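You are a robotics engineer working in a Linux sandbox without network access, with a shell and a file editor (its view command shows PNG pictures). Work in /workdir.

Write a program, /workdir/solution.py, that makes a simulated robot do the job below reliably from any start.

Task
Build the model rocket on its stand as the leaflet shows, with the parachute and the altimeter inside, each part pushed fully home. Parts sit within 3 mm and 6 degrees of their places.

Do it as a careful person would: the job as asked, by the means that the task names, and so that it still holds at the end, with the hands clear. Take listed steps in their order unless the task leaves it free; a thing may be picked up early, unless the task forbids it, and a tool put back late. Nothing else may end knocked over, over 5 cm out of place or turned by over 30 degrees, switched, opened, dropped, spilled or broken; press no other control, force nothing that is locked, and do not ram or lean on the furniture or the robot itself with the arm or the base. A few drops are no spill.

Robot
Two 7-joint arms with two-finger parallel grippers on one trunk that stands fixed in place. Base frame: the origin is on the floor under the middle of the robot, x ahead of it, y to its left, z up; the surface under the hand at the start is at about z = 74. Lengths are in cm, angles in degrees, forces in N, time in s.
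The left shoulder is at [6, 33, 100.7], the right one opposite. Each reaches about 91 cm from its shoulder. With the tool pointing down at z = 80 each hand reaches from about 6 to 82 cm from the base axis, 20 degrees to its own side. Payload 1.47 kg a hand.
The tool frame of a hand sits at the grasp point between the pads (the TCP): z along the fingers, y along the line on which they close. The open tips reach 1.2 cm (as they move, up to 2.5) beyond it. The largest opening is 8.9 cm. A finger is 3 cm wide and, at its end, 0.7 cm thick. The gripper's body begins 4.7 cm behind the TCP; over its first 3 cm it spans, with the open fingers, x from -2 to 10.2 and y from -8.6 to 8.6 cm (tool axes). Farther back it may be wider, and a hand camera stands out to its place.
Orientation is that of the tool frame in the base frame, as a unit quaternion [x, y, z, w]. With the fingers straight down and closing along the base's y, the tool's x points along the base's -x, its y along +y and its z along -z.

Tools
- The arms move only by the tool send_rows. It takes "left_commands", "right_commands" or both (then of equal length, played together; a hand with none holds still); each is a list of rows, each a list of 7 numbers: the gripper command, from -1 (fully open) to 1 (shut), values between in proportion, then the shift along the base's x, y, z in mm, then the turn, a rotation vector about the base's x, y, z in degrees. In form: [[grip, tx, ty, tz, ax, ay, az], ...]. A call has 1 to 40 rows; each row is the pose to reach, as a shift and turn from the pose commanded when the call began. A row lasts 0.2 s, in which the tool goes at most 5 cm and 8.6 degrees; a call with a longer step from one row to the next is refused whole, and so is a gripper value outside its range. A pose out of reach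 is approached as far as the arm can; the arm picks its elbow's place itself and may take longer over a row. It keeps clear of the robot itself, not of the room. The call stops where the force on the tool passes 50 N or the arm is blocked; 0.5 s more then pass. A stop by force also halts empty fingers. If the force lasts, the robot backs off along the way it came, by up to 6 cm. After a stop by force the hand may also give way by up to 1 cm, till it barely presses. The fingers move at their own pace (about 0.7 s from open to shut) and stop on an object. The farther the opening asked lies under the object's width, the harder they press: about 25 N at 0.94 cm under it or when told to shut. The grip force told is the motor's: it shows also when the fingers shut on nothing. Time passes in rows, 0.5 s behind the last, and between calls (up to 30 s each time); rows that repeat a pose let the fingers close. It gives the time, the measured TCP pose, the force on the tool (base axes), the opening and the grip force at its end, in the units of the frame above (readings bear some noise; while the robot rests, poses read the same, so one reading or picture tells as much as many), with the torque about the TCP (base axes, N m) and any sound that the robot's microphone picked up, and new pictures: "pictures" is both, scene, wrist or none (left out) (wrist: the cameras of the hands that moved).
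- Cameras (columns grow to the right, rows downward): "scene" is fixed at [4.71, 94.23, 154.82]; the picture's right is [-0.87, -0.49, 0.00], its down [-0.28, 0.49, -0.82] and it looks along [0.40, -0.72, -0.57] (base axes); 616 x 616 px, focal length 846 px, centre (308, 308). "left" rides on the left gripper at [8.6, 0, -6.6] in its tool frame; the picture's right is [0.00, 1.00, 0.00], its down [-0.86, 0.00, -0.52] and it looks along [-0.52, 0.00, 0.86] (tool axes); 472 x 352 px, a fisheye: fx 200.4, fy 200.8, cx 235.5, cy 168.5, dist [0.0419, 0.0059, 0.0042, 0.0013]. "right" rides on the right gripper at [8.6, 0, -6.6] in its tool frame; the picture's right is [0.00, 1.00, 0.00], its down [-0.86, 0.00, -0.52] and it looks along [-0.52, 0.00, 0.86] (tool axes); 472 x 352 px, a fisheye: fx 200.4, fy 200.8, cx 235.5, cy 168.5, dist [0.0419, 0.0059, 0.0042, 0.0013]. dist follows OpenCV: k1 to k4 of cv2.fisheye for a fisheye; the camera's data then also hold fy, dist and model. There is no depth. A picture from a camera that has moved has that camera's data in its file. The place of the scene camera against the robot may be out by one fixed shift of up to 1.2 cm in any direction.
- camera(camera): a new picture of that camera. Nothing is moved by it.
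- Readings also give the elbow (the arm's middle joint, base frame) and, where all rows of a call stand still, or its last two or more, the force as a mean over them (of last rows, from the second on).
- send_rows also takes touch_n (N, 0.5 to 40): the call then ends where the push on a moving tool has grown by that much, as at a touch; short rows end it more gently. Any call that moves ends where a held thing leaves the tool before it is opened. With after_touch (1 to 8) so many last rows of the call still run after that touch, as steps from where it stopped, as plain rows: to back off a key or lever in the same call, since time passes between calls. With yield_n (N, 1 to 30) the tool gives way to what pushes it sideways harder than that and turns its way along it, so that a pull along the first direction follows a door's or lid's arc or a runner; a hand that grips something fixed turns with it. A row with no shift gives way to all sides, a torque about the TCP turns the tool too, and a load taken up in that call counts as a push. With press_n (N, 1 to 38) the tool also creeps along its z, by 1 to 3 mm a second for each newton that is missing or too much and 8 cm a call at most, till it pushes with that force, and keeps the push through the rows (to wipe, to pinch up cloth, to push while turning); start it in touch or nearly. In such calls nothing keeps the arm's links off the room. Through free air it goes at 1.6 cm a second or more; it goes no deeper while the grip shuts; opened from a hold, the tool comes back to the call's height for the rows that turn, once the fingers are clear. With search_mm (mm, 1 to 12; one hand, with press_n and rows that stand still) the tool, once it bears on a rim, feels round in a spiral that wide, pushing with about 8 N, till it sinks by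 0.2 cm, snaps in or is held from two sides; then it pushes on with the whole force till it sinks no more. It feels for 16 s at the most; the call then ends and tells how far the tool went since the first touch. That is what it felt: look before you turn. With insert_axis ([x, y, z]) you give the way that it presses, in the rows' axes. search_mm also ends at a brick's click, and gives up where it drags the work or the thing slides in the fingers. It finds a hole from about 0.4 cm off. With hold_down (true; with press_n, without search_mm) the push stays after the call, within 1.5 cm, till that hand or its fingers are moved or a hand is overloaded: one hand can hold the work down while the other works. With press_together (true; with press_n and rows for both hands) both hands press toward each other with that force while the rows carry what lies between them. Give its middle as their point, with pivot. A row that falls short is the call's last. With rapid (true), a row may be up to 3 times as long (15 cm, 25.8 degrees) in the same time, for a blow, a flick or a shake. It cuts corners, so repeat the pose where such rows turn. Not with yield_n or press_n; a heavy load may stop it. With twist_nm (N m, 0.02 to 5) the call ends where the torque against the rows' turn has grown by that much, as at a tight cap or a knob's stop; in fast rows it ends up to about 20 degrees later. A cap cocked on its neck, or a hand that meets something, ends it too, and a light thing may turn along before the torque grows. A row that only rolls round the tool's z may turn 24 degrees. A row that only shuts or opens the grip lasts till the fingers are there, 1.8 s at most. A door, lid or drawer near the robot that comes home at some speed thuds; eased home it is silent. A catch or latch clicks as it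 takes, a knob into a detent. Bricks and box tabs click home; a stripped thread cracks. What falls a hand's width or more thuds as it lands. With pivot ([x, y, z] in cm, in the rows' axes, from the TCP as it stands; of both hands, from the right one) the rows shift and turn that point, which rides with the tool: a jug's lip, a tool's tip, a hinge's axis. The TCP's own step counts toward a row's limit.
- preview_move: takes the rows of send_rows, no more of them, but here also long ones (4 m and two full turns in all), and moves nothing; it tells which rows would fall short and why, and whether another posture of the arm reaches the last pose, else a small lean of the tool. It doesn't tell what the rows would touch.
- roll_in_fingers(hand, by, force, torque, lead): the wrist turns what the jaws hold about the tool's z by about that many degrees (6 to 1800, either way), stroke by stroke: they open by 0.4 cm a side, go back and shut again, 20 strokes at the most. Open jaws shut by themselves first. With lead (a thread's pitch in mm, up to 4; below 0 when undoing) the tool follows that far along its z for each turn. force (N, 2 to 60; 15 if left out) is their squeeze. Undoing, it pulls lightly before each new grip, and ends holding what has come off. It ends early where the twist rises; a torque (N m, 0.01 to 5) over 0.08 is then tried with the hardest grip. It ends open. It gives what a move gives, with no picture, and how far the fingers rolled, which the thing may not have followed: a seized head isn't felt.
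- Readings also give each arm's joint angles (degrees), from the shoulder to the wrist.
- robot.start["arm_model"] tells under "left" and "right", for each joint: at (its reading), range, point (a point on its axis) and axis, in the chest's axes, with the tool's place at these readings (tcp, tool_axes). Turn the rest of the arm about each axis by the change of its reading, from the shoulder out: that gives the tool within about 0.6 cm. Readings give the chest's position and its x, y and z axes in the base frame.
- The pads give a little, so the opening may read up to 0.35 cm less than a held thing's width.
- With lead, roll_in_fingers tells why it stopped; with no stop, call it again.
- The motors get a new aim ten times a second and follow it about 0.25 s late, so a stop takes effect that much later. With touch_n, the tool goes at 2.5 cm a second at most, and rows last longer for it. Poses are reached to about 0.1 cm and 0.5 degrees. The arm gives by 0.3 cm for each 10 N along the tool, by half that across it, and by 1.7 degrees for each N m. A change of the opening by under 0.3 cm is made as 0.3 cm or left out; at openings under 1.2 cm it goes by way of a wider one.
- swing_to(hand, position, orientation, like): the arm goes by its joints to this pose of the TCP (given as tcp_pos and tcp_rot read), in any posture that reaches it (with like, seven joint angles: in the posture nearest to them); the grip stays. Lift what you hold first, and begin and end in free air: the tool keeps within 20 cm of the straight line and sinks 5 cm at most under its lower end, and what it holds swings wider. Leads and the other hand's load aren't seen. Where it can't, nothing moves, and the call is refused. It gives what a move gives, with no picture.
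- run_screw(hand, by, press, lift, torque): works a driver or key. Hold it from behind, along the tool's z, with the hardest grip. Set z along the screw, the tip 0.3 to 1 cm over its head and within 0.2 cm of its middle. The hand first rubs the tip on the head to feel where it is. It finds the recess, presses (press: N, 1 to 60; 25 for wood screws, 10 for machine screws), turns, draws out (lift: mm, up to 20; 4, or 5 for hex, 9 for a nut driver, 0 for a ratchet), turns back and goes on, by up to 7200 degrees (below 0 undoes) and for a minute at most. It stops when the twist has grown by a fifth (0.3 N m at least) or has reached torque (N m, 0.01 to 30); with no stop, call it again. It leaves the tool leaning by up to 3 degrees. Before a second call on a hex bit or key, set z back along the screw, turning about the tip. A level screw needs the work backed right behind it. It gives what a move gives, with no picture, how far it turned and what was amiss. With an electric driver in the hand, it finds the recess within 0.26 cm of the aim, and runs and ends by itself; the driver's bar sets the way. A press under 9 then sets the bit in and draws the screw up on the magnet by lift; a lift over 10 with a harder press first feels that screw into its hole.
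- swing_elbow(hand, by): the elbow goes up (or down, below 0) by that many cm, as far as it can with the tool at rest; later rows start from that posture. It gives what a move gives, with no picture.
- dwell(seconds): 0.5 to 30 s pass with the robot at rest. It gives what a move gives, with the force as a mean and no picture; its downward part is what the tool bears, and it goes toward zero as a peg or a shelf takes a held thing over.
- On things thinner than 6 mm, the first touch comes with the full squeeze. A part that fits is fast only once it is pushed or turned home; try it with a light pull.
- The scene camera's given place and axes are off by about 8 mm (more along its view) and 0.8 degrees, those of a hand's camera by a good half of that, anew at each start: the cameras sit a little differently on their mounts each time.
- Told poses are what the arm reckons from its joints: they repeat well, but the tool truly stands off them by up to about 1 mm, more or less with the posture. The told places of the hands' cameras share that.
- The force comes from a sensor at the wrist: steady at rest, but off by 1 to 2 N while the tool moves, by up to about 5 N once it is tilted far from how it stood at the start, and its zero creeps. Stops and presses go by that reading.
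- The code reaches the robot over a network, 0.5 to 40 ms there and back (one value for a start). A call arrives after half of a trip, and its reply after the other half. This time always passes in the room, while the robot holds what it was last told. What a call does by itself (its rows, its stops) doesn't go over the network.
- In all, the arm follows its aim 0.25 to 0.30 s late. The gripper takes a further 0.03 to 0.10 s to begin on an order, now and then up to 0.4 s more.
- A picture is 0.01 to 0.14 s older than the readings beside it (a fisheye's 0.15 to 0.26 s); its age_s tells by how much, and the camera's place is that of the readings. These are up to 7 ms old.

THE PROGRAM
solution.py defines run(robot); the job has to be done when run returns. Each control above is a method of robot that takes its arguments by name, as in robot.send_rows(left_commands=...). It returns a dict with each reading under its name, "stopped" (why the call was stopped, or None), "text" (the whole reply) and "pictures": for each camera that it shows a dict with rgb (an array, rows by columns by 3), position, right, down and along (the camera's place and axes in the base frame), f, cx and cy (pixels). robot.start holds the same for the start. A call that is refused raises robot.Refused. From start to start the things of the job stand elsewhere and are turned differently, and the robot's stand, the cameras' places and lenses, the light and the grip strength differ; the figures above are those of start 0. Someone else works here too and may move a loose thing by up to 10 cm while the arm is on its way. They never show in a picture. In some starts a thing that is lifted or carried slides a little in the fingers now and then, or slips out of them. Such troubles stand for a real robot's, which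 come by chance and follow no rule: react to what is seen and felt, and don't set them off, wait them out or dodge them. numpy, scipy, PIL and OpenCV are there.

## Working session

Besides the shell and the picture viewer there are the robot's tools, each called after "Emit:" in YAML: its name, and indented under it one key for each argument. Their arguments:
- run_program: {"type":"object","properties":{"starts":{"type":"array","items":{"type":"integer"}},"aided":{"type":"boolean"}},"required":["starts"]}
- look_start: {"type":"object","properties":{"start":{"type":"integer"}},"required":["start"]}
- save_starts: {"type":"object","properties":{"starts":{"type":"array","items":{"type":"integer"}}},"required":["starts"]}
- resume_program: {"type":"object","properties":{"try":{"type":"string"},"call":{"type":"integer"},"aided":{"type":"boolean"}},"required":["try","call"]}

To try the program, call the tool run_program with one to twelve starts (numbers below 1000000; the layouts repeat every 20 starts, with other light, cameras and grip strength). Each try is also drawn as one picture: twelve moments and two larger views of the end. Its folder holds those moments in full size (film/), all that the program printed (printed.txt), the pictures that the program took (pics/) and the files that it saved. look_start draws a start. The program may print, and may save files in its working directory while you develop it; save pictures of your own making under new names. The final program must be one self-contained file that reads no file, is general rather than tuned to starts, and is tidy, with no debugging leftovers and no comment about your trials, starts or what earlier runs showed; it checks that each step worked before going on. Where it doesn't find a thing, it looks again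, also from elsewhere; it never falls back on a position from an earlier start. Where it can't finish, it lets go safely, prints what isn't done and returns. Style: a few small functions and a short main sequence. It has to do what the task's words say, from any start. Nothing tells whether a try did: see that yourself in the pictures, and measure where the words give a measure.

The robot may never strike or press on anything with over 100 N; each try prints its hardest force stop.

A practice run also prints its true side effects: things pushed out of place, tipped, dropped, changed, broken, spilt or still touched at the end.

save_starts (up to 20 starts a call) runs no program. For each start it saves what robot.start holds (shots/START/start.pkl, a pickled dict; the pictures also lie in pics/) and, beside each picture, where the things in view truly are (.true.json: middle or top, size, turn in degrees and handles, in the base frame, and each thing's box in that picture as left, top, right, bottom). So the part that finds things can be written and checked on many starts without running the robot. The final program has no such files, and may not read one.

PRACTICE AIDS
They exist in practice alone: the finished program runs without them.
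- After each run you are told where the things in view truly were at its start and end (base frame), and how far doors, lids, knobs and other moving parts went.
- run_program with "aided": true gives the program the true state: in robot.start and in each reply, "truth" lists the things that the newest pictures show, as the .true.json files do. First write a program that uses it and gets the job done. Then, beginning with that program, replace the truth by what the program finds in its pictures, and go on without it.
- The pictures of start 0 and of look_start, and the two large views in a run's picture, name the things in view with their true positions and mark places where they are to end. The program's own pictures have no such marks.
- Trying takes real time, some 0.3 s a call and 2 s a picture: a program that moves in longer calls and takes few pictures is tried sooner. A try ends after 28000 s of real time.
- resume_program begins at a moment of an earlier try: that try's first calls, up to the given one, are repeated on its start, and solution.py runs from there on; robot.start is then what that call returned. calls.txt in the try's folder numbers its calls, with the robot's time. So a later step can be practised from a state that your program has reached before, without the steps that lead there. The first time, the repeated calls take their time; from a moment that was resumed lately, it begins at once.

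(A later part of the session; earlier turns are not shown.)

```bash
cd /workdir; ls; ls d; cat d/arms.py; cat d/job.py
```

```text
d
pics
runs
shots
solution.py
start0
w
arms.py
build.py
ed.py
job.py
m0.pkl
mounts.pkl
s.py
spy.py
t.py
t1.py
t10.py
t11.py
t12.py
t13.py
t14.py
t15.py
t16.py
t17.py
t18.py
t2.py
t3.py
t4.py
t5.py
t6.py
t7.py
t8.py
t9.py
things.py
v.py
vision.py
x1.py
x2.py
x3.py


# ---------------------------------------------------------------- the arms

WIDEST = 8.88
SPARE = 1.6                             # by which open fingers are wider than the thing
FLIP = np.diag([-1.0, 1.0, -1.0])       # between the tool's axes and the hand's (z up, x away from the camera)


class Trouble(Exception):
    """A step did not work out."""


class OutOfReach(Trouble):
    """An arm fell short of where it was sent."""


def tip_length(gap):
    return np.sqrt(5.5 ** 2 - (gap / 2 - 0.89) ** 2) - 3.0


def hand_shape(gap):
    """Points that fill the gripper, in the hand's frame: fingers, knuckles, camera, housing and its bracket."""
    tips, side = -tip_length(gap), gap / 2
    boxes = [((-1.5, side, tips), (1.5, side + 1.2, 2)), ((-1.5, -side - 1.2, tips), (1.5, -side, 2)),
             ((-2, -side - 4.2, tips + 4), (2, side + 4.2, 7)), ((-10.2, -4, 4.7), (2, 4, 11)),
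             ((-4.5, -5.5, 7.7), (4.5, 5.5, 22)), ((4.5, -3, 9.5), (7.5, 3, 16))]
    return np.concatenate([np.stack(np.meshgrid(*np.linspace(low, high, 5).T), -1).reshape(-1, 3) for low, high in boxes])


class Arm:
    """One arm. `pose` is where the hand is, `aim` where it was told to be, `hold` the pose of its load in the hand.

    `axis` is the rocket's place and turn as this arm reckons them.
    """

    def __init__(self, robot, side):
        self.robot, self.side, self.sign = robot, side, 1 if side == 'left' else -1
        self.centre = np.array([6.0, 33.0 * self.sign, 76.0])     # of the ball that the hand reaches, pointing down
        self.home = frame((44, 40 * self.sign, 116), 60 * self.sign)
        self.mount, self.opening = np.zeros(6), WIDEST
        self.load = self.hold = self.axis = None
        self.read(robot.start)
        self.aim = self.pose

    def read(self, reply):
        self.pose = frame(reply[f'{self.side}_tcp_pos'])
        self.pose[:3, :3] = Rotation.from_quat(reply[f'{self.side}_tcp_rot']).as_matrix() @ FLIP
        self.force = np.array(reply[f'{self.side}_wrist_force'])
        self.gap = reply[f'{self.side}_finger_gap']
        self.wrist = reply[f'{self.side}_joint angles'][6]

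    def held(self):
        return self.pose @ self.hold

    def look(self):
        return View(self.robot.camera(camera=self.side)['pictures'][self.side], self.mount)

    def swing_home(self):
        """By the joints, into a posture from which the whole bench is within easy reach."""
        quaternion = Rotation.from_matrix(self.home[:3, :3] @ FLIP).as_quat()
        self.read(self.robot.swing_to(hand=self.side, position=self.home[:3, 3].tolist(),
                                      orientation=quaternion.tolist(), like=[-10, 10, 0, 100, 0, 90, -125]))
        self.aim = self.pose

    def row(self, pose):
        return np.array([*(10 * (pose - self.aim)[:3, 3]), *turn_between(self.aim, pose)])

    def commands(self, rows):
        return {f'{self.side}_commands': [[1 - 2 * self.opening / WIDEST, *map(float, row)] for row in rows]}

    def move(self, pose, step=None, rest=3, **options):
        """Goes straight to the pose, by `step` a row; tells whether the hand got there."""
        row = self.row(pose)
        count = min(int(max(norm(row[:3]) / 10 / (step or (2 if self.load else 4)), norm(row[3:]) / 8)) + 1, 36)
        reply = self.robot.send_rows(**self.commands(row * min(k / count, 1) for k in range(1, count + rest + 1)), **options)
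        self.read(reply)
        self.aim = pose
        miss = self.row(self.pose)
        there = not reply['stopped'] and norm(miss[:3]) < 5 and norm(miss[3:]) < 2
        pressing = norm(self.force) > 1.5
        if reply['stopped'] or not (there or pressing):
            self.aim = self.pose
        elif rest and not pressing:
            self.aim = frame(0.04 * miss[:3]) @ pose
            self.aim[:3, :3] = Rotation.from_rotvec(0.4 * miss[3:], degrees=True).as_matrix() @ pose[:3, :3]
        if not there and not pressing and not reply['stopped']: note('   short', self.side, pose[:3, 3], yaw_of(pose), miss)  #D
        if self.load and (self.gap < 0.2 or 'left the tool' in (reply['stopped'] or '')):
            lost, self.load.pose, self.load = self.load, None, None
            raise Trouble(f'the {lost.name} slipped out of the fingers')
        if reply['stopped'] and 'touch_n' not in options:
            raise Trouble(reply['stopped'])
        return there

    def carry(self, pose, **options):
        """Takes the held thing straight to the pose."""
        return self.move(pose @ inv(self.hold), **options)

    def grip(self, opening):
        self.opening = min(opening, WIDEST)
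        self.move(self.aim)

    def twist(self, pose):
        """Roughly the last joint's angle with the hand at this pose."""
        x, y, _ = pose[:3, 3] - self.centre
        return wrap(self.sign * (yaw_of(pose) - np.degrees(np.arctan2(y, x))) - 177)

    def strain(self, pose):
        """How near the pose lies to the arm's limits: 0 is easy, 1 is about the end."""
        reach = norm(pose[:3, 3] + 24 * (pose[:3, 2] - UP) - self.centre)
        return max(ramp(abs(self.twist(pose)), 130, 180), 3 * ramp(reach, 66, 81), 3 * ramp(self.sign * pose[1, 3], -16, -34))

    def route(self, pose, height):
        """Up to `height`, across with the hand upright and turning the way that the wrist can, and down to the pose."""
        start, end = (raised(p, max(height - p[2, 3], 0)) for p in (self.aim, pose))
        for p in (start, end):
            arm = p[:3, 3] - self.centre
            p[:2, 3] -= arm[:2] * max(1 - np.sqrt(max(70 ** 2 - arm[2] ** 2, 1)) / apart(arm, 0), 0)
        turn = wrap(yaw_of(end) - yaw_of(start))
        turn += 360 * round((self.sign * (self.twist(pose) - self.wrist) - turn) / 360)
        across = [frame((start + part * (end - start))[:3, 3], yaw_of(start) + part * turn)
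                  for part in np.linspace(0, 1, int(abs(turn) / 120) + 2)]
        return [start, *across, end, pose]

    def reaches(self, pose, height):
        reply = self.robot.preview_move(**self.commands(self.row(p) for p in self.route(pose, height)))
        if 'fall short' in reply['text']: note('   preview', self.side, pose[:3, 3], yaw_of(pose), reply['text'][:200])  #D
        return 'fall short' not in reply['text']

    def travel(self, pose, height):
        for p in self.route(pose, height)[:-1]:
            if norm(self.row(p)) > 5 and not self.move(p, rest=0) and norm((self.pose - p)[:3, 3]) + norm(turn_between(self.pose, p)) / 3 > 5:
                raise OutOfReach(f'the {self.side} arm does not get through')
        if not self.move(pose):
            raise OutOfReach(f'the {self.side} arm does not get there')


# ---------------------------------------------------------------- the bench

class Bench:
    """The arms, the things, the parts that are still to be fitted, and the first pictures."""

    def __init__(self, robot):
        self.arms = [Arm(robot, 'left'), Arm(robot, 'right')]
        self.stand, self.tail, self.holder = fixtures()
        self.parts = rocket_parts()
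        self.todo, self.views = list(self.parts), []

    def others(self, thing):
        return [t for t in [self.stand, self.tail, self.holder, *self.parts] if t is not thing and t.pose is not None]

    def other_arm(self, arm):
        return self.arms[arm is self.arms[0]]

    def nearest_arm(self, point):
        return min(self.arms, key=lambda arm: apart(arm.pose[:3, 3], point) / 5 + apart(arm.centre, point))

    def safe_height(self, arm, *poses):
        """The lowest height at which the hand, with its load, passes over all that is near its way."""
        way = np.linspace(poses[0][:3, 3], poses[-1][:3, 3], 20)
        tops = [t.top() for t in self.others(arm.load) if apart(way, t.centre()).min() < 15]
        return max(tops + [BENCH + 6]) + 3.5 + (arm.load.underside(arm.hold) - arm.hold[2, 3] if arm.load else 1)

    def park(self, arm):
        if not arm.load and apart(arm.pose[:3, 3], arm.home[:3, 3]) > 5:
            arm.travel(arm.home, max(self.safe_height(arm, arm.pose, arm.home), 105))

    def go(self, arm, pose):
        """Takes the hand there, once the other one is out of the way."""
        self.park(self.other_arm(arm))
        arm.travel(pose, self.safe_height(arm, arm.pose, pose))

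    def look(self, arm, pose):
        """A picture from that pose, or from as near as the hand gets."""
        with suppress(OutOfReach):
            self.go(arm, pose)
        view = arm.look()
        self.views = (self.views + [view])[:20]
        return view

    def seen_free(self, points):
        """For each point, whether some picture shows the bare bench right through it."""
        pixels = [view.project(points) for view in self.views]
        return np.max([view.shows(p) * sample(view.likeness('bench'), p) for view, p in zip(self.views, pixels)], 0) > 0.5

    def room(self, points, thing):
        """How far the points stay off all but this thing."""
        return min([t.distance(points).min() for t in self.others(thing) if apart(points, t.centre()).min() < 16] + [9])


# ---------------------------------------------------------------- finding things

def survey(bench, turn=0):
    """Pictures of the whole bench, three by each hand."""
    stations = [(38, 29, 20), (48, 8, 20), (42, 12, 170)]
    return [bench.look(arm, frame((x, arm.sign * y, 108), arm.sign * (yaw + turn))) for arm in bench.arms for x, y, yaw in stations]


def surveys(bench, views):
    """These pictures, then new ones from other sides."""
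    yield views
    for turn in (50, 100):
        yield survey(bench, turn)


def look_round(bench, point):
    """Close pictures of the point from four sides; from higher up where something unknown stands behind it."""
    arm = bench.nearest_arm(point)
    behind = np.array([[*point[:2], BENCH + 10] + 14 * heading(yaw) for yaw in range(-90, 91, 10)])
    height = max(bench.safe_height(arm, frame(point)), point[2] + 11, BENCH + (12 if bench.seen_free(behind).all() else 24))
    return [bench.look(arm, frame((*point[:2], height), arm.sign * yaw) @ frame((-2, 0, 0))) for yaw in (30, 115, 200, 285)]


def seek(bench, thing, views, fallen):
    """Searches the whole bench for the thing and measures it from close by; gives those pictures."""
    others, axis = bench.others(thing), bench.tail.pose[:3, 3]
    heights = (0, 2) if fallen else (0,)
    on_rocket = axis + np.arange(thing.seat, thing.mouth + 1, 0.5)[:, None] * UP
    for views in surveys(bench, views):
        rough = locate(views, thing, np.vstack([grid((45, 0), 50, heights), on_rocket]), others, fallen)
        if rough is not None:
            middle = placed(rough, thing.middle)
            views = look_round(bench, middle)
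            thing.pose = locate(views, thing, np.vstack([grid(middle, 4, heights), on_rocket]), others, fallen, 0.38)
            note('seek', thing.name, middle, err(thing))  #D
            if thing.pose is not None:
                return views
    raise Trouble(f'the {thing.name} was not found')


def calibrate(bench, arm):
    """Corrects the camera's mount from pictures all round the stand, and measures the tail and its slots."""
    ring = [(30, 0, 0, 88), (30, 7, 0, 88), (90, 4, 4, 90), (150, 8, 0, 87), (190, 0, 0, 96), (240, 2, -4, 88), (270, 8, 0, 88)]
    pose = frame(bench.stand.pose[:3, 3])
    views = [bench.look(arm, frame((*pose[:2, 3], z), arm.sign * yaw) @ frame((ahead, aside, 0))) for yaw, ahead, aside, z in ring]
    pose, _ = fit(views, [DISC], pose, [X, Y], (16, 8), calibrate=True)
    pose, share = fit(views, [DISC, BORE], pose, [X, Y], calibrate=True)
    if share < 0.4:
        raise Trouble('the stand could not be measured')
    turns = [fit(views, SLOTS, frame(pose[:3, 3], yaw), [YAW]) for yaw in range(-60, 60, 10)]
    arm.axis = bench.stand.pose = bench.tail.pose = max(turns, key=lambda result: result[1])[0]
    note('calibrated', arm.side, share, arm.mount, arm.axis[:3, 3], yaw_of(arm.axis), max(t[1] for t in turns))  #D


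def find_fins(bench, views):
    """Finds the holder, which may stand either way round, and the fins in it; the next fin is the last to get one."""
    fins = [thing for thing in bench.todo if not thing.round]
    views = seek(bench, bench.holder, views, fallen=False)
    rows = [[fit(views, fins[0].pieces, bench.holder.pose @ frame(yaw=way) @ frame((-2.78, y, 0.8)), [X, Y], (4, 2))
             for y in (4.5, 0, -4.5)] for way in (0, 180)]
    row = max(rows, key=lambda fits: sum(share for _, share in fits))
    note('fins', np.array([[share for _, share in fits] for fits in rows]).ravel())  #D
    poses = [pose for pose, share in row if share > 0.4]
    for fin, pose in zip(fins[::-1], poses + [None] * 3):
        fin.pose = pose


def first_look(bench):
    """Finds the stand, calibrates both cameras on it, and finds the parts as they stand."""
    for arm in bench.arms[::-1]:
        arm.swing_home()
    first, spots = survey(bench), grid((45, 0), 50)
    for views in surveys(bench, first):
        bench.stand.pose = locate(views, bench.stand, spots, [])
        if bench.stand.pose is not None:
            break
    else:
        raise Trouble('the stand was not found')
    for arm in bench.arms[::-1]:
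        calibrate(bench, arm)
    find_fins(bench, first)
    for part in bench.todo:
        if part.round:
            part.pose = locate(first, part, spots, bench.others(part))
            note('found', part.name, err(part))  #D
    find_missing(bench, first)


def find_missing(bench, views):
    for part in bench.todo:
        if part.pose is None:
            seek(bench, part, views, fallen=True)


def take_stock(bench):
    """Looks the bench over again, and finds whatever has moved or fallen."""
    if bench.todo[0].pose is None and seated(bench, bench.todo[0]):
        bench.todo.pop(0)
    views = survey(bench)
    for part in bench.todo:
        if part.pose is not None: note('   stock', part.name, fit(views, part.pieces, part.pose, level(part.pose), (3, 2))[1], err(part))  #D
        if part.pose is not None and fit(views, part.pieces, part.pose, level(part.pose), (3, 2))[1] < 0.25:
            part.pose = None
    if any(part.pose is None and not part.round for part in bench.todo):
        find_fins(bench, views)
    find_missing(bench, views)


# ---------------------------------------------------------------- picking up and putting down

def seat_of(arm, thing):
    return frame(arm.axis[:3, 3] + thing.seat * UP) if thing.round else arm.axis @ frame(yaw=thing.slot) @ frame((2.02, 0, thing.seat))


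def foot_grasp(thing, angle, camera):
    """The hand's pose at a fallen thing's foot, `angle` off its axis, that leaves its top to the other hand."""
    width, sine = np.ptp(thing.corners[:, 0]), np.sin(np.radians(angle))
    tips = ((0.9 if thing.round else 0.38) * sine, 0, thing.hold[2] - 2.6 - 1.5 * sine)
    return frame(tips, pitch=-angle) @ frame(tip_length(width) * UP, camera)


def grasps(thing):
    """The ways to take the thing, each as the thing's pose and the hand's pose in it."""
    if thing.round:
        hands = [frame(thing.hold, 180, lean) for lean in (0, -20)]
        hands += [foot_grasp(thing, angle, camera) for angle in (90, 110) for camera in (0, 180)]
        ways = [(thing.pose @ frame(yaw=spin), hand) for spin in range(0, 360, 15) for hand in hands]
    else:
        hands = [frame((2.9, 0, 0), face) @ foot_grasp(thing, 90, camera) for face in (90, -90) for camera in (0, 180)]
        ways = [(thing.pose, hand) for hand in [frame(thing.hold, 180)] + hands]
    return [(pose, hand) for pose, hand in ways if (pose @ hand)[2, 2] > 0.65]


def hover(thing, hand):
    """The hand's pose in the thing's frame from which it comes down on it."""
    return hand @ frame((placed(inv(hand), thing.corners)[:, 2].max() + 4.5) * UP)


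def best_grasp(bench, thing):
    """The arm and the grasp with the most room, well within reach."""
    options = []
    for pose, hand in grasps(thing):
        shape, at = hand_shape(thing.width(hand) + SPARE), pose @ hand
        points = np.vstack([placed(at, shape), placed(pose @ hover(thing, hand), shape)])
        room, unknown = bench.room(points, thing), np.mean(~bench.seen_free(points[points[:, 2] < at[2, 3] + 8]))
        if room < (0.2 if hand[2, 2] > 0.5 else -0.2) or points[:, 2].min() < BENCH:
            continue
        for arm in bench.arms:
            fitter = arm if hand[2, 2] > 0.5 else bench.other_arm(arm)
            strain = arm.strain(at) + (0 if thing.round else fitter.strain(seat_of(fitter, thing) @ frame(thing.hold, 180)))
            way = apart(arm.pose[:3, 3], at[:3, 3]) / 100 + abs(arm.twist(at) - arm.wrist) / 1000
            options.append((4 * ramp(room, 2, 0) ** 2 + 4 * unknown + 10 * (1 - at[2, 2]) + 2 * strain + way, arm, pose, hand))
    for cost, arm, pose, hand in sorted(options, key=lambda option: option[0])[:20]:
        bench.park(bench.other_arm(arm))
        if arm.reaches(pose @ hand, 90):
            note('grasp', thing.name, arm.side, 'yaw', yaw_of(pose @ hand), 'up', (pose @ hand)[2, 2], 'rel', hand[2, 2], 'cost', cost, 'room', bench.room(placed(pose @ hand, hand_shape(thing.width(hand) + SPARE)), thing))  #D
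            return arm, pose, hand
    raise Trouble(f'there is no way to take the {thing.name}')


def confirm(thing, view, hand, reaches):
    """Corrects the thing's pose from a picture by the hand that is about to take it."""
    pose, share = fit([view], thing.pieces, thing.pose, level(inv(hand)), reaches)
    step = (inv(thing.pose) @ pose)[:3, 3]  #D
    moved, thing.pose = norm((pose - thing.pose)[:3, 3]), pose
    note('   confirm', thing.name, share, step, err(thing))  #D
    if share < 0.3 or moved > 1.5:
        thing.pose = None
        raise Trouble(f'the {thing.name} is not where it was')


def take(bench, arm, thing, hand):
    """Comes down on the thing, checking its place on the way, and shuts the fingers on it."""
    above, width = hover(thing, hand), thing.width(hand)
    arm.opening = width + SPARE
    bench.go(arm, thing.pose @ above)
    confirm(thing, arm.look(), hand, (10, 5, 3, 2))
    arm.move(thing.pose @ above @ frame(-1.5 * UP))
    if not arm.move(thing.pose @ hand, step=1, touch_n=4):
        thing.pose = None
        raise Trouble(f'the fingers met something at the {thing.name}')
    confirm(thing, arm.look(), hand, (6, 3, 2))
    arm.grip(0)
    note('   shut', arm.gap, arm.force)  #D
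    if not -0.65 < arm.gap - width < 0.3:
        thing.pose = None
        raise Trouble(f'the fingers did not get the {thing.name}')
    arm.load, arm.hold = thing, inv(hand)
    arm.hold[[X, Z], 3] += (placed(inv(arm.pose), thing.centre()) - placed(arm.hold, thing.middle))[[X, Z]]


def hand_over(bench, giver):
    """Holds out a thing that had fallen over, for the other hand to take by its top; gives that arm."""
    thing, taker, tip = giver.load, bench.other_arm(giver), -90 if giver.hold[0, 2] > 0 else 90
    meeting = frame((42, -10 * giver.sign, 109), tip * giver.sign)
    bench.go(giver, meeting)
    giver.move(meeting @ frame(pitch=tip))
    thing.pose = giver.held()
    take(bench, taker, thing, frame(thing.hold, 180))
    giver.load = None
    giver.grip(giver.gap + SPARE)
    giver.move(giver.aim @ frame(25 * UP))
    giver.move(giver.aim @ frame(pitch=-tip))
    return taker


def pick(bench, thing):
    """Takes the thing up and gives the arm that holds it by its top."""
    arm, thing.pose, hand = best_grasp(bench, thing)
    take(bench, arm, thing, hand)
    arm.move(raised(arm.aim, 2), step=0.7)
    return arm if hand[2, 2] > 0.5 else hand_over(bench, arm)


def touch(arm, pose, way, step):
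    """Moves the held thing along `way` till it meets something, which it should at `pose`; notes how it has slid."""
    if arm.carry(frame(way) @ pose, step=step, touch_n=2.5):
        return False
    slid = way * (way @ (arm.held() - pose)[:3, 3])
    arm.hold = inv(arm.pose) @ frame(-slid) @ arm.held()
    note('   touch', -slid @ pose[:3, :3], arm.force)  #D
    return True


def withdraw(arm, rise):
    """Opens the fingers and lifts them clear."""
    arm.load = None
    arm.grip(max(arm.gap + SPARE if arm.opening == 0 else 0, arm.opening))
    arm.move(raised(arm.aim, rise), step=1.5)
    arm.opening = WIDEST


def release(arm):
    arm.load.pose = arm.held()
    withdraw(arm, arm.load.top() + 4.5 - arm.pose[2, 3])


def free_spot(bench, arm):
    """The nearest bare place on the bench, away from the rocket and with room for the hand."""
    axis, patch = bench.tail.pose[:3, 3], turned((0, 0), (2, 0), (4, 0), (6, 0), sides=12)

    def cost(spot):
        return (20 * np.mean(~bench.seen_free(spot + patch)) + 4 * ramp(bench.room(spot[None] + 0.5 * UP, arm.load), 7, 3)
                + 3 * ramp(spot[0] - axis[0], 0, 10) + 3 * ramp(spot[0], 36, 26) + 3 * ramp(arm.sign * spot[1], -10, -20)
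                + 3 * ramp(apart(spot, arm.centre), 55, 66) + apart(spot, arm.pose[:3, 3]) / 20)
    return min((axis + radius * heading(yaw) for radius in (15, 18, 21, 24) for yaw in range(0, 360, 10)), key=cost)


def put_down(bench, arm):
    """Sets the held thing down on a free spot: upright, or as it was taken if it had fallen over."""
    thing, spot, shape = arm.load, free_spot(bench, arm), hand_shape(arm.gap + SPARE)
    stance = frame() if arm.hold[2, 2] > 0.5 else frame(-arm.hold[:3, 3]) @ arm.hold
    hands = [frame(spot + thing.underside(stance) * UP, yaw) @ stance @ inv(arm.hold) for yaw in range(0, 360, 15)]
    hand = min(hands, key=lambda h: 4 * ramp(bench.room(placed(h, shape), thing), 3, 0) + 2 * arm.strain(h)
               + abs(arm.twist(h) - arm.wrist) / 300)
    note('aside', thing.name, spot, yaw_of(hand))  #D
    bench.go(arm, raised(hand, 3.5))
    touch(arm, hand @ arm.hold, -UP, 0.3)
    release(arm)


def let_go(bench):
    """Frees both hands without dropping anything."""
    for arm in sorted(bench.arms, key=lambda arm: arm.load is not None):
        if arm.load:
            put_down(bench, arm)
        elif arm.opening < WIDEST:
            withdraw(arm, 5)


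# ---------------------------------------------------------------- putting together

TRIES = [(0, 0), (0, -1), (0, 1), (1, 0), (-1, 0), (1, -1), (1, 1), (0, -2), (0, 2)]


def measure_hold(arm, view, free):
    before = arm.held()
    pose, share = fit([view], arm.load.pieces, before, free, (5, 3, 2))
    note('   in hand', arm.load.name, share, (inv(before) @ pose)[:3, 3], 'gap', arm.gap, held(arm))  #D
    if share > 0.2 and apart(pose[:3, 3], before[:3, 3]) < 0.6:
        arm.hold = inv(arm.pose) @ pose


def line_up_fin(bench, arm):
    """Sees how the tail is turned, and feels its top and its shoulder with the fin's root; gives the seat."""
    fin = arm.load
    bench.go(arm, seat_of(arm, fin) @ frame((-10.6, 0, 14.5), 180))
    view = arm.look()
    measure_hold(arm, view, [Y])
    axis, share = fit([view], [DISC, BORE, *SLOTS], arm.axis, [X, Y, YAW])
    note('   axis', share, (inv(arm.axis @ frame(yaw=fin.slot)) @ axis)[:2, 3], yaw_of(axis), tail_yaw())  #D
    if share < 0.4:
        raise Trouble('the tail is not where it was')
    arm.axis = frame(arm.axis[:3, 3], yaw_of(axis))
    seat = seat_of(arm, fin)
    arm.carry(seat @ frame((-1, 0, 10.6)))
    if not touch(arm, seat @ frame((-1, 0, 7.1)), -UP, 0.3):
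        raise Trouble(f'the {fin.name} did not meet the top of the tail')
    for x, z in ((-1, 7.6), (0.9, 7.6), (0.9, 6.2)):
        arm.carry(seat @ frame((x, 0, z)))
    if not touch(arm, seat @ frame((-0.12, 0, 6.2)), -seat[:3, 0], 0.08):
        raise Trouble(f'the {fin.name} did not meet the side of the tail')
    return seat


def line_up_part(bench, arm):
    """Feels the rim with the part's foot, and sees the part and the rim in one picture; gives the seat."""
    part = arm.load
    seats = [seat_of(arm, part) @ frame(yaw=yaw) for yaw in range(0, 360, 15)]
    seat = min(seats, key=lambda s: abs(arm.twist(s @ inv(arm.hold)) - np.clip(arm.wrist, -100, 100)))
    rim = seat @ frame((0, 0.6 if part.push else 1.0, part.mouth - part.seat))
    bench.go(arm, raised(rim, 3.5) @ inv(arm.hold))
    touch(arm, rim, -UP, 0.3)
    arm.carry(raised(rim, 3))
    view = arm.look()
    measure_hold(arm, view, [X, Y])
    for below in bench.parts:
        if below not in bench.todo and abs(below.top() - rim[2, 3]) < 0.3:
            pose, share = fit([view], below.pieces, raised(seat, below.seat - part.seat), [X, Y])
            note('   mouth', share, (inv(seat) @ pose)[:2, 3])  #D
            if share > 0.3:
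                return raised(pose, part.seat - below.seat)
    return seat


def settle(arm, pose):
    """Brings the held thing to the pose, as closely as the arm can."""
    for _ in range(3):
        arm.carry(pose)
        if apart(arm.held()[:3, 3], pose[:3, 3]) < 0.04:
            break


def lower(arm, height, push, zero, step=0.5):
    """Lowers the held thing, giving way to side forces; tells whether it got to `height` before it bore `push`."""
    for _ in range(30):
        force, left = arm.force - zero, arm.held()[2, 3] - height
        note('      z %.2f' % arm.held()[2, 3], arm.held()[:2, 3], force)  #D
        if force[2] > push or left < 0.1:
            break
        drop = min(step, left, 0.3 if force[2] > 1 else step)
        arm.move(frame([*np.clip(0.025 * force[:2], -0.2, 0.2), -drop]) @ arm.aim, rest=2)
    return left < 0.1 and force[2] <= push


def find_opening(arm, mouth, zero):
    """Tries spot after spot with a light tap, lifting in between so that nothing is dragged along."""
    spacing, depth, tap, step = (0.25, 0.8, 3.5, 0.3) if arm.load.round else (0.13, 0.45, 0.9, 0.15)
    for x, y in TRIES:
        settle(arm, mouth @ frame((spacing * x, spacing * y, 0.3)))
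        if lower(arm, mouth[2, 3] - depth, tap, zero, step):
            note('entered', arm.load.name, arm.side, TRIES.index((x, y)), (inv(mouth) @ arm.held())[:2, 3])  #D
            return True
        arm.move(raised(arm.pose, 0.4))
    return False


def push_home(arm, seat):
    """Lowers the held thing into its opening and presses it onto its seat; tells whether it got there."""
    thing, mouth = arm.load, raised(seat, arm.load.mouth - arm.load.seat)
    arm.carry(raised(mouth, 1))
    zero = arm.force
    if not find_opening(arm, mouth, zero):
        return False
    if not thing.push:
        return lower(arm, mouth[2, 3] + 0.3 + tip_length(arm.gap) + arm.hold[2, 3], 3, zero)
    lower(arm, seat[2, 3] - 1, thing.push, zero)
    short = arm.held()[2, 3] - seat[2, 3]
    note('home', short, arm.force - zero)  #D
    arm.move(raised(arm.aim, arm.pose[2, 3] - arm.aim[2, 3]))
    return abs(short) < 0.35


def seated(bench, thing):
    """Looks from above and from the side whether the thing sits in its place."""
    arm = min(bench.arms, key=lambda arm: apart(arm.pose[:3, 3], bench.tail.pose[:3, 3]))
    thing.pose, axis = seat_of(arm, thing), arm.axis[:2, 3]
    above = frame((*axis, bench.safe_height(arm, thing.pose)), yaw_of(arm.pose) - 50 * arm.sign * np.sign(arm.wrist))
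    views = [bench.look(arm, above @ frame((ahead, 0, 0))) for ahead in (8.6, -3)]
    pose, share = fit(views, thing.pieces, thing.pose, [X, Y, Z])
    note('seated', thing.name, share, (pose - thing.pose)[:3, 3], err(thing), tail_yaw())  #D
    if share < 0.27 or apart(pose[:3, 3], thing.pose[:3, 3]) > 0.6 or abs(pose[2, 3] - thing.pose[2, 3]) > 0.4:
        thing.pose = None
    return thing.pose is not None


def install(bench, thing):
    arm = pick(bench, thing)
    line_up = line_up_part if thing.round else line_up_fin
    if not any(push_home(arm, line_up(bench, arm)) for _ in range(3)):
        raise Trouble(f'the {thing.name} does not go in')
    release(arm)
    if not seated(bench, thing):
        raise Trouble(f'the {thing.name} does not sit in its place')
    bench.todo.remove(thing)


def build(bench):
    """Fits the remaining parts in their order; those that stand where the fins go are set aside first."""
    for part in bench.todo:
        if part.round and not bench.todo[0].round and apart(part.centre(), bench.tail.centre()) < 11:
            put_down(bench, pick(bench, part))
    while bench.todo:
        install(bench, bench.todo[0])


def run(robot):
    robot = Spy(robot)  #D
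    bench, troubles = Bench(robot), Counter()
    SPY['bench'] = bench  #D
    while bench.todo and max(troubles.values(), default=0) < 4 and sum(troubles.values()) < LIMIT:
        try:
            let_go(bench)
            (take_stock if bench.arms[0].axis is not None else first_look)(bench)
            build(bench)
        except (Trouble, robot.Refused) as trouble:
            print('Trouble:', trouble)
            note('TROUBLE', trouble)  #D
            troubles[str(trouble)] += 1
        except Exception: note('TROUBLE', traceback.format_exc()); break  #D
    with suppress(Trouble, robot.Refused):
        let_go(bench)
    for arm in bench.arms:
        bench.park(arm)
    print('Not fitted: ' + ', '.join(thing.name for thing in bench.todo) if bench.todo else 'The rocket is built.')
    robot.save()  #D
```

```bash
cd /workdir; cat d/vision.py; cat d/things.py
```

```text
"""Builds the model rocket: three fins, body tube, parachute, coupler, altimeter, clear tube, nose.

Lengths are in cm, angles in degrees, forces in N. Poses are 4x4 matrices in the base frame.
Everything is found with the two hand cameras, by fitting the parts' outlines to the pictures.
"""
from collections import Counter
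from contextlib import suppress
from dataclasses import dataclass

import cv2
import numpy as np
from numpy.linalg import inv, norm
from scipy.ndimage import gaussian_filter1d, map_coordinates
from scipy.optimize import least_squares
from scipy.spatial import ConvexHull
from scipy.spatial.transform import Rotation

BENCH = 74.0
UP = np.array([0.0, 0.0, 1.0])
X, Y, Z, ROLL, PITCH, YAW = range(6)


# ---------------------------------------------------------------- geometry

def wrap(angle):
    return (angle + 180) % 360 - 180


def heading(yaw):
    return np.array([np.cos(np.radians(yaw)), np.sin(np.radians(yaw)), 0.0])


def frame(at=(0, 0, 0), yaw=0.0, pitch=0.0, roll=0.0):
    pose = np.eye(4)
    pose[:3, :3] = Rotation.from_euler('ZYX', [yaw, pitch, roll], degrees=True).as_matrix()
    pose[:3, 3] = at
    return pose


def raised(pose, by):
    return frame(by * UP) @ pose


def nudge(pose, step):
    """The pose after a shift and turn (six numbers) along its own axes."""
    change = frame(step[:3])
    change[:3, :3] = Rotation.from_rotvec(step[3:], degrees=True).as_matrix()
    return pose @ change


def placed(pose, points):
    return np.asarray(points, float) @ pose[:3, :3].T + pose[:3, 3]


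def yaw_of(pose):
    return np.degrees(np.arctan2(-pose[0, 1], pose[1, 1]))


def turn_between(a, b):
    return Rotation.from_matrix(b[:3, :3] @ a[:3, :3].T).as_rotvec(degrees=True)


def level(pose):
    """The pose's own axes of shift and turn that keep it level."""
    upward = abs(pose[2, :3]).argmax()
    return [axis for axis in (X, Y, Z) if axis != upward] + [ROLL + upward]


def apart(a, b):
    """Horizontal distance."""
    return norm((np.asarray(a) - b)[..., :2], axis=-1)


def grid(middle, radius, heights=(0,)):
    """Spots on and over the bench, all round the middle."""
    ticks = np.arange(-radius, radius, 0.7)
    return np.array([(middle[0] + x, middle[1] + y, BENCH + z) for x in ticks for y in ticks for z in heights])


def turned(*profile, sides=48):
    """Corner points of a body of revolution, from (radius, height) pairs."""
    ring = np.array([heading(a) for a in np.arange(sides) * 360 / sides])
    return np.concatenate([radius * ring + height * UP for radius, height in profile])


def plate(corners, thickness):
    """Corner points of an upright plate, from (x, z) pairs."""
    return np.array([(x, y, z) for x, z in corners for y in (-thickness / 2, thickness / 2)])


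# ---------------------------------------------------------------- vision

def ramp(value, zero, one):
    return np.clip((value - zero) / (one - zero), 0, 1)


def sample(image, pixels):
    return map_coordinates(image, [pixels[..., 1], pixels[..., 0]], order=1, mode='nearest')


class View:
    """One picture of a hand camera. `mount` is that camera's shared correction (shift, turn)."""

    def __init__(self, picture, mount):
        self.picture, self.mount, self.maps = picture, mount, {}
        axes = np.array([picture['right'], picture['down'], picture['along']]).T
        self.told = frame(picture['position'])
        self.told[:3, :3] = Rotation.from_matrix(axes).as_matrix()
        self.rgb = picture['rgb'].astype(np.float32)
        log = np.log(cv2.GaussianBlur(self.rgb, (0, 0), 0.8) + 8)
        black = (log.max(2) < np.median(log) - 0.8) & (np.ptp(log, axis=2) < 0.35)
        self.seen = (~black).astype(np.float32)
        below = np.mgrid[-20:21, -20:21, :1].reshape(3, -1).T + [*self.told[:2, 3], BENCH]
        pixels = self.project(below)
        pixels = pixels[self.shows(pixels)]
        bench = np.stack([sample(log[..., k], pixels) for k in range(3)], 1)
        tint = bench - bench[:, 1:2]
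        alike = norm(tint[::5, None] - tint, axis=2) < 0.03
        log -= np.median(bench[alike[alike.sum(1).argmax()]], axis=0).astype(np.float32)
        self.warm, self.blue = log[..., 0] - log[..., 1], log[..., 2] - log[..., 1]
        self.light, self.vivid = log.mean(2), np.hypot(self.warm, self.blue)

    def eye(self, mount=None):
        return nudge(self.told, self.mount if mount is None else mount)

    def project(self, points, mount=None):
        eye, lens = self.eye(mount), self.picture
        v = (points - eye[:3, 3]) @ eye[:3, :3]
        off_axis = np.hypot(v[..., 0], v[..., 1]) + 1e-9
        angle = np.arctan2(off_axis, v[..., 2])
        radius = angle * np.polyval([*lens['dist'][::-1], 1], angle ** 2) / off_axis
        return v[..., :2] * radius[..., None] * [lens['f'], lens['fy']] + [lens['cx'], lens['cy']]

    def inside(self, pixels):
        rows, columns = self.seen.shape
        radius = norm(pixels - [columns / 2, rows / 2], axis=-1)
        return (radius < columns / 2 - 12) & (pixels[..., 1] > 3) & (pixels[..., 1] < rows - 4)

    def shows(self, pixels):
        return self.inside(pixels) & (sample(self.seen, pixels) > 0.5)

    def likeness(self, colour):
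        """How much each pixel looks like the named colour, judged against the bench's."""
        if colour not in self.maps:
            self.maps[colour] = COLOURS[colour](self).astype(np.float32)
        return self.maps[colour]

    def hue(self, middle, width):
        return ramp(abs(wrap(np.degrees(np.arctan2(self.blue, self.warm)) - middle)), width + 8, width - 8)


COLOURS = {
    'red': lambda v: v.hue(-2, 18) * ramp(v.warm, 0.35, 0.8),
    'orange': lambda v: v.hue(-36, 24) * ramp(v.warm, 0.38, 0.62),
    'wood': lambda v: v.hue(-50, 20) * ramp(v.vivid, 0.12, 0.3) * ramp(v.warm, 0.6, 0.45),
    'lit wood': lambda v: 1.3 * v.likeness('wood') * np.exp(v.light),
    'blue': lambda v: v.hue(125, 28) * ramp(v.vivid, 0.25, 0.6),
    'green': lambda v: v.hue(-140, 25) * ramp(v.vivid, 0.15, 0.4),
    'capped green': lambda v: np.maximum(v.likeness('green'), ramp(v.light, -0.3, -0.5) * cv2.dilate(v.likeness('green'), np.ones((25, 25)))),
    'grey': lambda v: ramp(v.vivid, 0.32, 0.15),
    'white': lambda v: ramp(v.warm, 0.025, 0.06) * ramp(v.vivid, 0.35, 0.2),
    'clear': lambda v: ramp(v.warm, -0.025, -0.06) * ramp(v.vivid, 0.35, 0.2),
    'bench': lambda v: ramp(v.vivid, 0.07, 0.04),
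    'dark': lambda v: -2 * v.light,
}


class Piece:
    """A convex piece of a thing: its corner points, and the colour inside its outline."""

    def __init__(self, colour, corners):
        self.colour, self.corners = colour, corners
        self.faces = ConvexHull(corners, qhull_options='QJ').equations

    def hides(self, points, eye):
        toward = (eye - points) / norm(eye - points, axis=1, keepdims=True)
        probes = points[:, None] + toward[:, None] * np.array([[0.25], [0.7], [2.0]])
        return ((probes @ self.faces[:, :3].T + self.faces[:, 3]).max(2) < -0.05).any(1)

    def silhouette(self, view, pose):
        """Points round the outline (in the thing's frame), their pixels and outward normals."""
        rays = placed(pose, self.corners) - view.eye()[:3, 3]
        rays = Rotation.align_vectors([UP], [rays.mean(0)])[0].apply(rays)
        flat = rays[:, :2] / np.maximum(rays[:, 2:], 0.5) * view.picture['f']
        hull = cv2.convexHull(flat.astype(np.float32), returnPoints=False).ravel()
        hull = np.append(hull, hull[0])
        along = np.append(0, np.cumsum(norm(np.diff(flat[hull], axis=0), axis=1)))
        stops = np.linspace(0, along[-1], int(np.clip(along[-1] / 1.5, 12, 110)), endpoint=False)
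        points, ahead = (np.stack([np.interp(s, along, self.corners[hull, k]) for k in range(3)], 1)
                         for s in (stops, stops + 0.1))
        pixels = view.project(placed(pose, points))
        normals = (view.project(placed(pose, ahead)) - pixels)[:, ::-1] * [1, -1]
        normals /= norm(normals, axis=1, keepdims=True) + 1e-9
        return points, pixels, normals * np.sign(np.sum((pixels - pixels.mean(0)) * normals))


def outlines(view, pieces, pose):
    """Piece by piece, the stretches of outline that the view can show."""
    eye = placed(inv(pose), view.eye()[:3, 3])
    shapes = {piece: piece.silhouette(view, pose) for piece in pieces}
    for piece, (points, pixels, normals) in shapes.items():
        keep = view.inside(pixels)
        for other, (_, rim, outward) in shapes.items():
            if other is not piece and other.colour == piece.colour:
                keep &= ((pixels[:, None] - rim) * outward).sum(2).max(1) > -0.2
            elif other is not piece:
                keep &= ~other.hides(points, eye)
        yield piece.colour, points[keep], pixels[keep], normals[keep]


def edges(view, pieces, pose, reach):
    """For each outline point, the best edge within `reach` pixels across it, and whether there is one."""
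    found = []
    steps = np.arange(-reach - 2.5, reach + 2.6, 0.5)
    for colour, points, pixels, normals in outlines(view, pieces, pose):
        scan = pixels[:, None] + steps[:, None] * normals[:, None]
        rgb = np.stack([sample(view.rgb[..., k], scan) for k in range(3)], -1)
        slope = gaussian_filter1d(gaussian_filter1d(rgb, 1.6, axis=1, order=1), 0.7, axis=0)
        slope = 2 * norm(slope, axis=2)
        like = sample(view.likeness(colour), scan)
        here = slope[:, 4:-4]
        worth = here / (here + 8) * ramp(like[:, :-8] - like[:, 8:], 0.1, 0.6)
        worth *= (here >= slope[:, 3:-5]) & (here > slope[:, 5:-3])
        best = (worth * (1 - 0.5 * (steps[4:-4] / (reach + 0.5)) ** 2)).argmax(1)
        row = np.arange(len(best))
        a, b, c = (slope[row, best + k] for k in (3, 4, 5))
        shift = steps[best + 4] + np.clip(0.25 * (a - c) / (a - 2 * b + c - 1e-6), -0.25, 0.25)
        found.append((points, pixels + shift[:, None] * normals, normals, worth[row, best] > 0.15))
    return [np.concatenate(column) for column in zip(*found)]


def fit(views, pieces, pose, free, reaches=(6, 3, 2), calibrate=False):
    """Moves `pose` along its `free` axes till the outlines lie on edges; also gives the share that does.

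    With `calibrate`, the camera's mount is corrected along with it.
    """
    for reach in reaches:
        matches = [edges(view, pieces, pose, reach) for view in views]

        def moved(x):
            step = np.zeros(6)
            step[free] = x[:len(free)]
            return nudge(pose, step)

        def misses(x):
            mount = x[-6:] if calibrate else None
            return np.concatenate([((view.project(placed(moved(x), points[ok]), mount) - pixels[ok]) * normals[ok]).sum(1)
                                   for view, (points, pixels, normals, ok) in zip(views, matches)] + [0.3 * x])

        start = np.append(np.zeros(len(free)), views[0].mount if calibrate else [])
        result = least_squares(misses, start, loss='cauchy', f_scale=reach / 5, max_nfev=25)
        pose = moved(result.x)
        if calibrate:
            views[0].mount[:] = result.x[-6:]
    count = sum(len(match[0]) for match in matches)
    return pose, np.sum(abs(result.fun[:-len(start)]) < 1) / max(count, 12)


def unexplained(view, colour, others):
    """The colour's likeness, but not where other things are known to show it."""
    likeness = np.clip(view.likeness(colour), 0, 1)
    for other in others:
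        for piece in other.pieces:
            pixels = view.project(placed(other.pose, piece.corners))
            if piece.colour == colour and view.inside(pixels).any():
                cv2.fillConvexPoly(likeness, cv2.convexHull(pixels.round().astype(np.int32)), 0)
    return likeness


def votes(views, maps, probes, weights):
    """For each row of probe points, the weighted sum of the maps there, as a mean over the views that show it."""
    total, count = 0, 0.3
    for view, likeness in zip(views, maps):
        pixels = view.project(probes)
        shown = view.shows(pixels[:, weights > 0]).mean(1) > 0.3
        total, count = total + shown * (sample(likeness, pixels) @ weights), count + shown
    return total / count


def guesses(views, thing, spots, attitudes, others):
    """Poses in which the thing's colour fills its shape and stops at its border, each with its vote, the best first."""
    for other in others:
        spots = spots[other.distance(spots + 0.5 * UP) > 0.3]
    maps = [unexplained(view, thing.colour or thing.pieces[0].colour, others) for view in views]
    blobs = [cv2.dilate(cv2.blur(likeness, (7, 7)), np.ones((15, 15))) - cv2.blur(likeness, (61, 61)) for likeness in maps]
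    spots = spots[np.argsort(-votes(views, blobs, spots[:, None] + UP, np.ones(1)))[:max(1200, 40000 // len(attitudes))]]
    arms = (thing.corners - thing.middle)[::1 + len(thing.corners) // 15]
    probes = thing.middle + np.concatenate([0.45 * arms, 0.8 * arms, arms + 1.2 * arms / (abs(arms).max(0) + 1e-9)])
    weights = np.repeat([0.5, 0.5, -0.7], len(arms)) / len(arms)
    scores = np.array([votes(views, maps, spots[:, None] + placed(a, probes), weights) for a in attitudes])
    while scores.size and scores.max() > 0.15:
        turn, spot = np.unravel_index(scores.argmax(), scores.shape)
        yield frame(spots[spot]) @ attitudes[turn], scores[turn, spot]
        alike = [norm(turn_between(attitudes[turn], a)) < 50 for a in attitudes]
        scores[np.ix_(alike, norm(spots - spots[spot], axis=1) < 3)] = 0


def locate(views, thing, spots, others, fallen=False, enough=0.3):
    """The pose of the thing at one of the spots, or None. If it may have fallen, it may lie or lean any way."""
    best, best_score = None, 0
    found = guesses(views, thing, spots, thing.attitudes(fallen), others)
    for _, (guess, vote) in zip(range(10 if fallen else 4), found):
        pose, share = fit(views, thing.pieces, guess, level(guess), (14, 7, 3, 2))
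        if fallen:
            leaning, its_share = fit(views, thing.pieces, pose, list(range(6)), (12, 8, 5, 3, 2))
            if 0.85 * its_share > share or guess[2, 3] > BENCH + 0.1 + thing.underside(guess):
                pose, share = leaning, 0.85 * its_share
        if share > enough and share * vote ** 0.3 > best_score:
            best, best_score = pose, share * vote ** 0.3
        if fallen: note('      guess', thing.name, placed(pose, thing.middle), pose[:3, 2], 'vote', vote, 'share', share, its_share)  #D
    return best


# ---------------------------------------------------------------- the things

DISC = Piece('lit wood', turned((4.6, 1.0)))
BORE = Piece('dark', turned((0.9, 8.8)))
SLOTS = [Piece('grey', placed(frame(yaw=yaw), plate([(1.85, 1.2), (2.49, 1.2), (2.49, 6.8), (1.85, 6.8)], 1.29)))
         for yaw in (0, 120, 240)]


@dataclass(eq=False)
class Thing:
    name: str
    pieces: list                # with its foot at the origin
    hold: tuple = (0, 0, 0)     # where the TCP goes to take it from its top
    seat: float = 0.0           # its foot's height over the bench in the rocket
    mouth: float = 0.0          # the height at which its foot enters
    push: float = 12.0          # what presses it home; 0 if it is let fall to its seat
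    slot: float = None          # a fin's direction from the rocket's axis
    round: bool = True
    rolls: tuple = (0, 90)      # the ways in which it can come to rest that look different
    colour: str = None          # by which it is sought, if not that of its first piece
    pose: np.ndarray = None     # None while its place isn't known

    def __post_init__(self):
        self.corners = np.concatenate([piece.corners for piece in self.pieces])
        self.middle = (self.corners.min(0) + self.corners.max(0)) / 2
        self.bulk = np.unique(ConvexHull(np.vstack([self.corners, self.corners * [1, 1, 0]])).equations.round(3), axis=0)

    def centre(self):
        return placed(self.pose, self.middle)

    def top(self):
        return placed(self.pose, self.corners)[:, 2].max()

    def distance(self, points):
        return (placed(inv(self.pose), points) @ self.bulk[:, :3].T + self.bulk[:, 3]).max(1)

    def underside(self, pose):
        """How far it reaches under the origin of that pose."""
        return max(-(self.corners @ pose[2, :3]).min(), 0)

    def width(self, hand):
        """Between the fingers of a hand that has this pose in the thing's frame."""
        return np.ptp(self.corners @ hand[:3, 1])

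    def attitudes(self, fallen):
        """Its poses at rest over the origin."""
        poses = [frame(yaw=yaw, roll=roll) for roll in (self.rolls if fallen else [0])
                 for yaw in range(0, 360, 360 if self.round and roll != 90 else 15)]
        return [frame(self.underside(pose) * UP - placed(pose, self.middle) * [1, 1, 0]) @ pose for pose in poses]


def fixtures():
    return (Thing('stand', [DISC]), Thing('tail', [Piece('grey', turned((2.4, 8.8)))]),
            Thing('fin holder', [Piece('lit wood', plate([(-4, 0.8), (0, 0.8), (4, 0.8)], 14))], round=False))


def rocket_parts():
    """In the leaflet's order."""
    fin = [Piece('red', plate([(0.1, 0), (5.8, 0), (5.8, 1.7), (0.8, 5), (0.1, 5)], 0.4)),
           Piece('red', plate([(0, 0), (0.3, 0), (0.3, 5), (0, 5)], 0.8))]
    tube = [Piece('white', turned((2.16, 0), (2.16, 9))), Piece('dark', turned((1.93, 9))),
            Piece('red', turned((2.16, 1.35), (2.16, 2.05))), Piece('red', turned((2.16, 6.93), (2.16, 7.63)))]
    parachute = [Piece('orange', turned((1.25, 0), (1.6, 0.6), (1.6, 4.36), (1.48, 4.8)))]
    coupler = [Piece('blue', turned((1.72, 0), (1.92, 0.4), (1.92, 3.1), (1.8, 3.47))),
               Piece('blue', turned((2.15, 1.2), (2.15, 2.4))), Piece('dark', turned((1.17, 3.47)))]
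    altimeter = [Piece('green', turned((1.09, 0), (1.09, 2.68))), Piece('dark', turned((1.09, 2.68), (1.09, 3.24))),
                 Piece('red', turned((0.27, 3.3)))]
    nose = [Piece('red', turned((2.15, 1.25), (2.13, 3.2), (2.0, 4.2), (1.69, 5.2), (1.17, 6.2), (0.64, 7.0), (0.05, 7.75))),
            Piece('red', turned((1.72, 0), (1.92, 0.4), (1.92, 1.25)))]
    return [
        *(Thing(f'fin {n + 1}', fin, (2.6, 0, 3.76), 1.7, 6.8, 6.0, 120 * n, False, (0, 90, -90)) for n in range(3)),
        Thing('body tube', tube, (0, 0, 7.0), 6.8, 8.8),
        Thing('parachute', parachute, (0, 0, 5.3), 8.8, 15.8, 0.0),
        Thing('coupler', coupler, (0, 0, 3.7), 14.6, 15.8, rolls=(0, 90, 180)),
        Thing('altimeter', altimeter, (0, 0, 3.9), 17.0, 18.1, 6.0, rolls=(0, 90, 180), colour='capped green'),
        Thing('clear tube', [Piece('clear', turned((2.14, 0), (2.14, 5.6)))], (0, 0, 4.2), 17.0, 18.1),
        Thing('nose cone', nose, (0, 0, 3.75), 21.35, 22.6),
    ]
```

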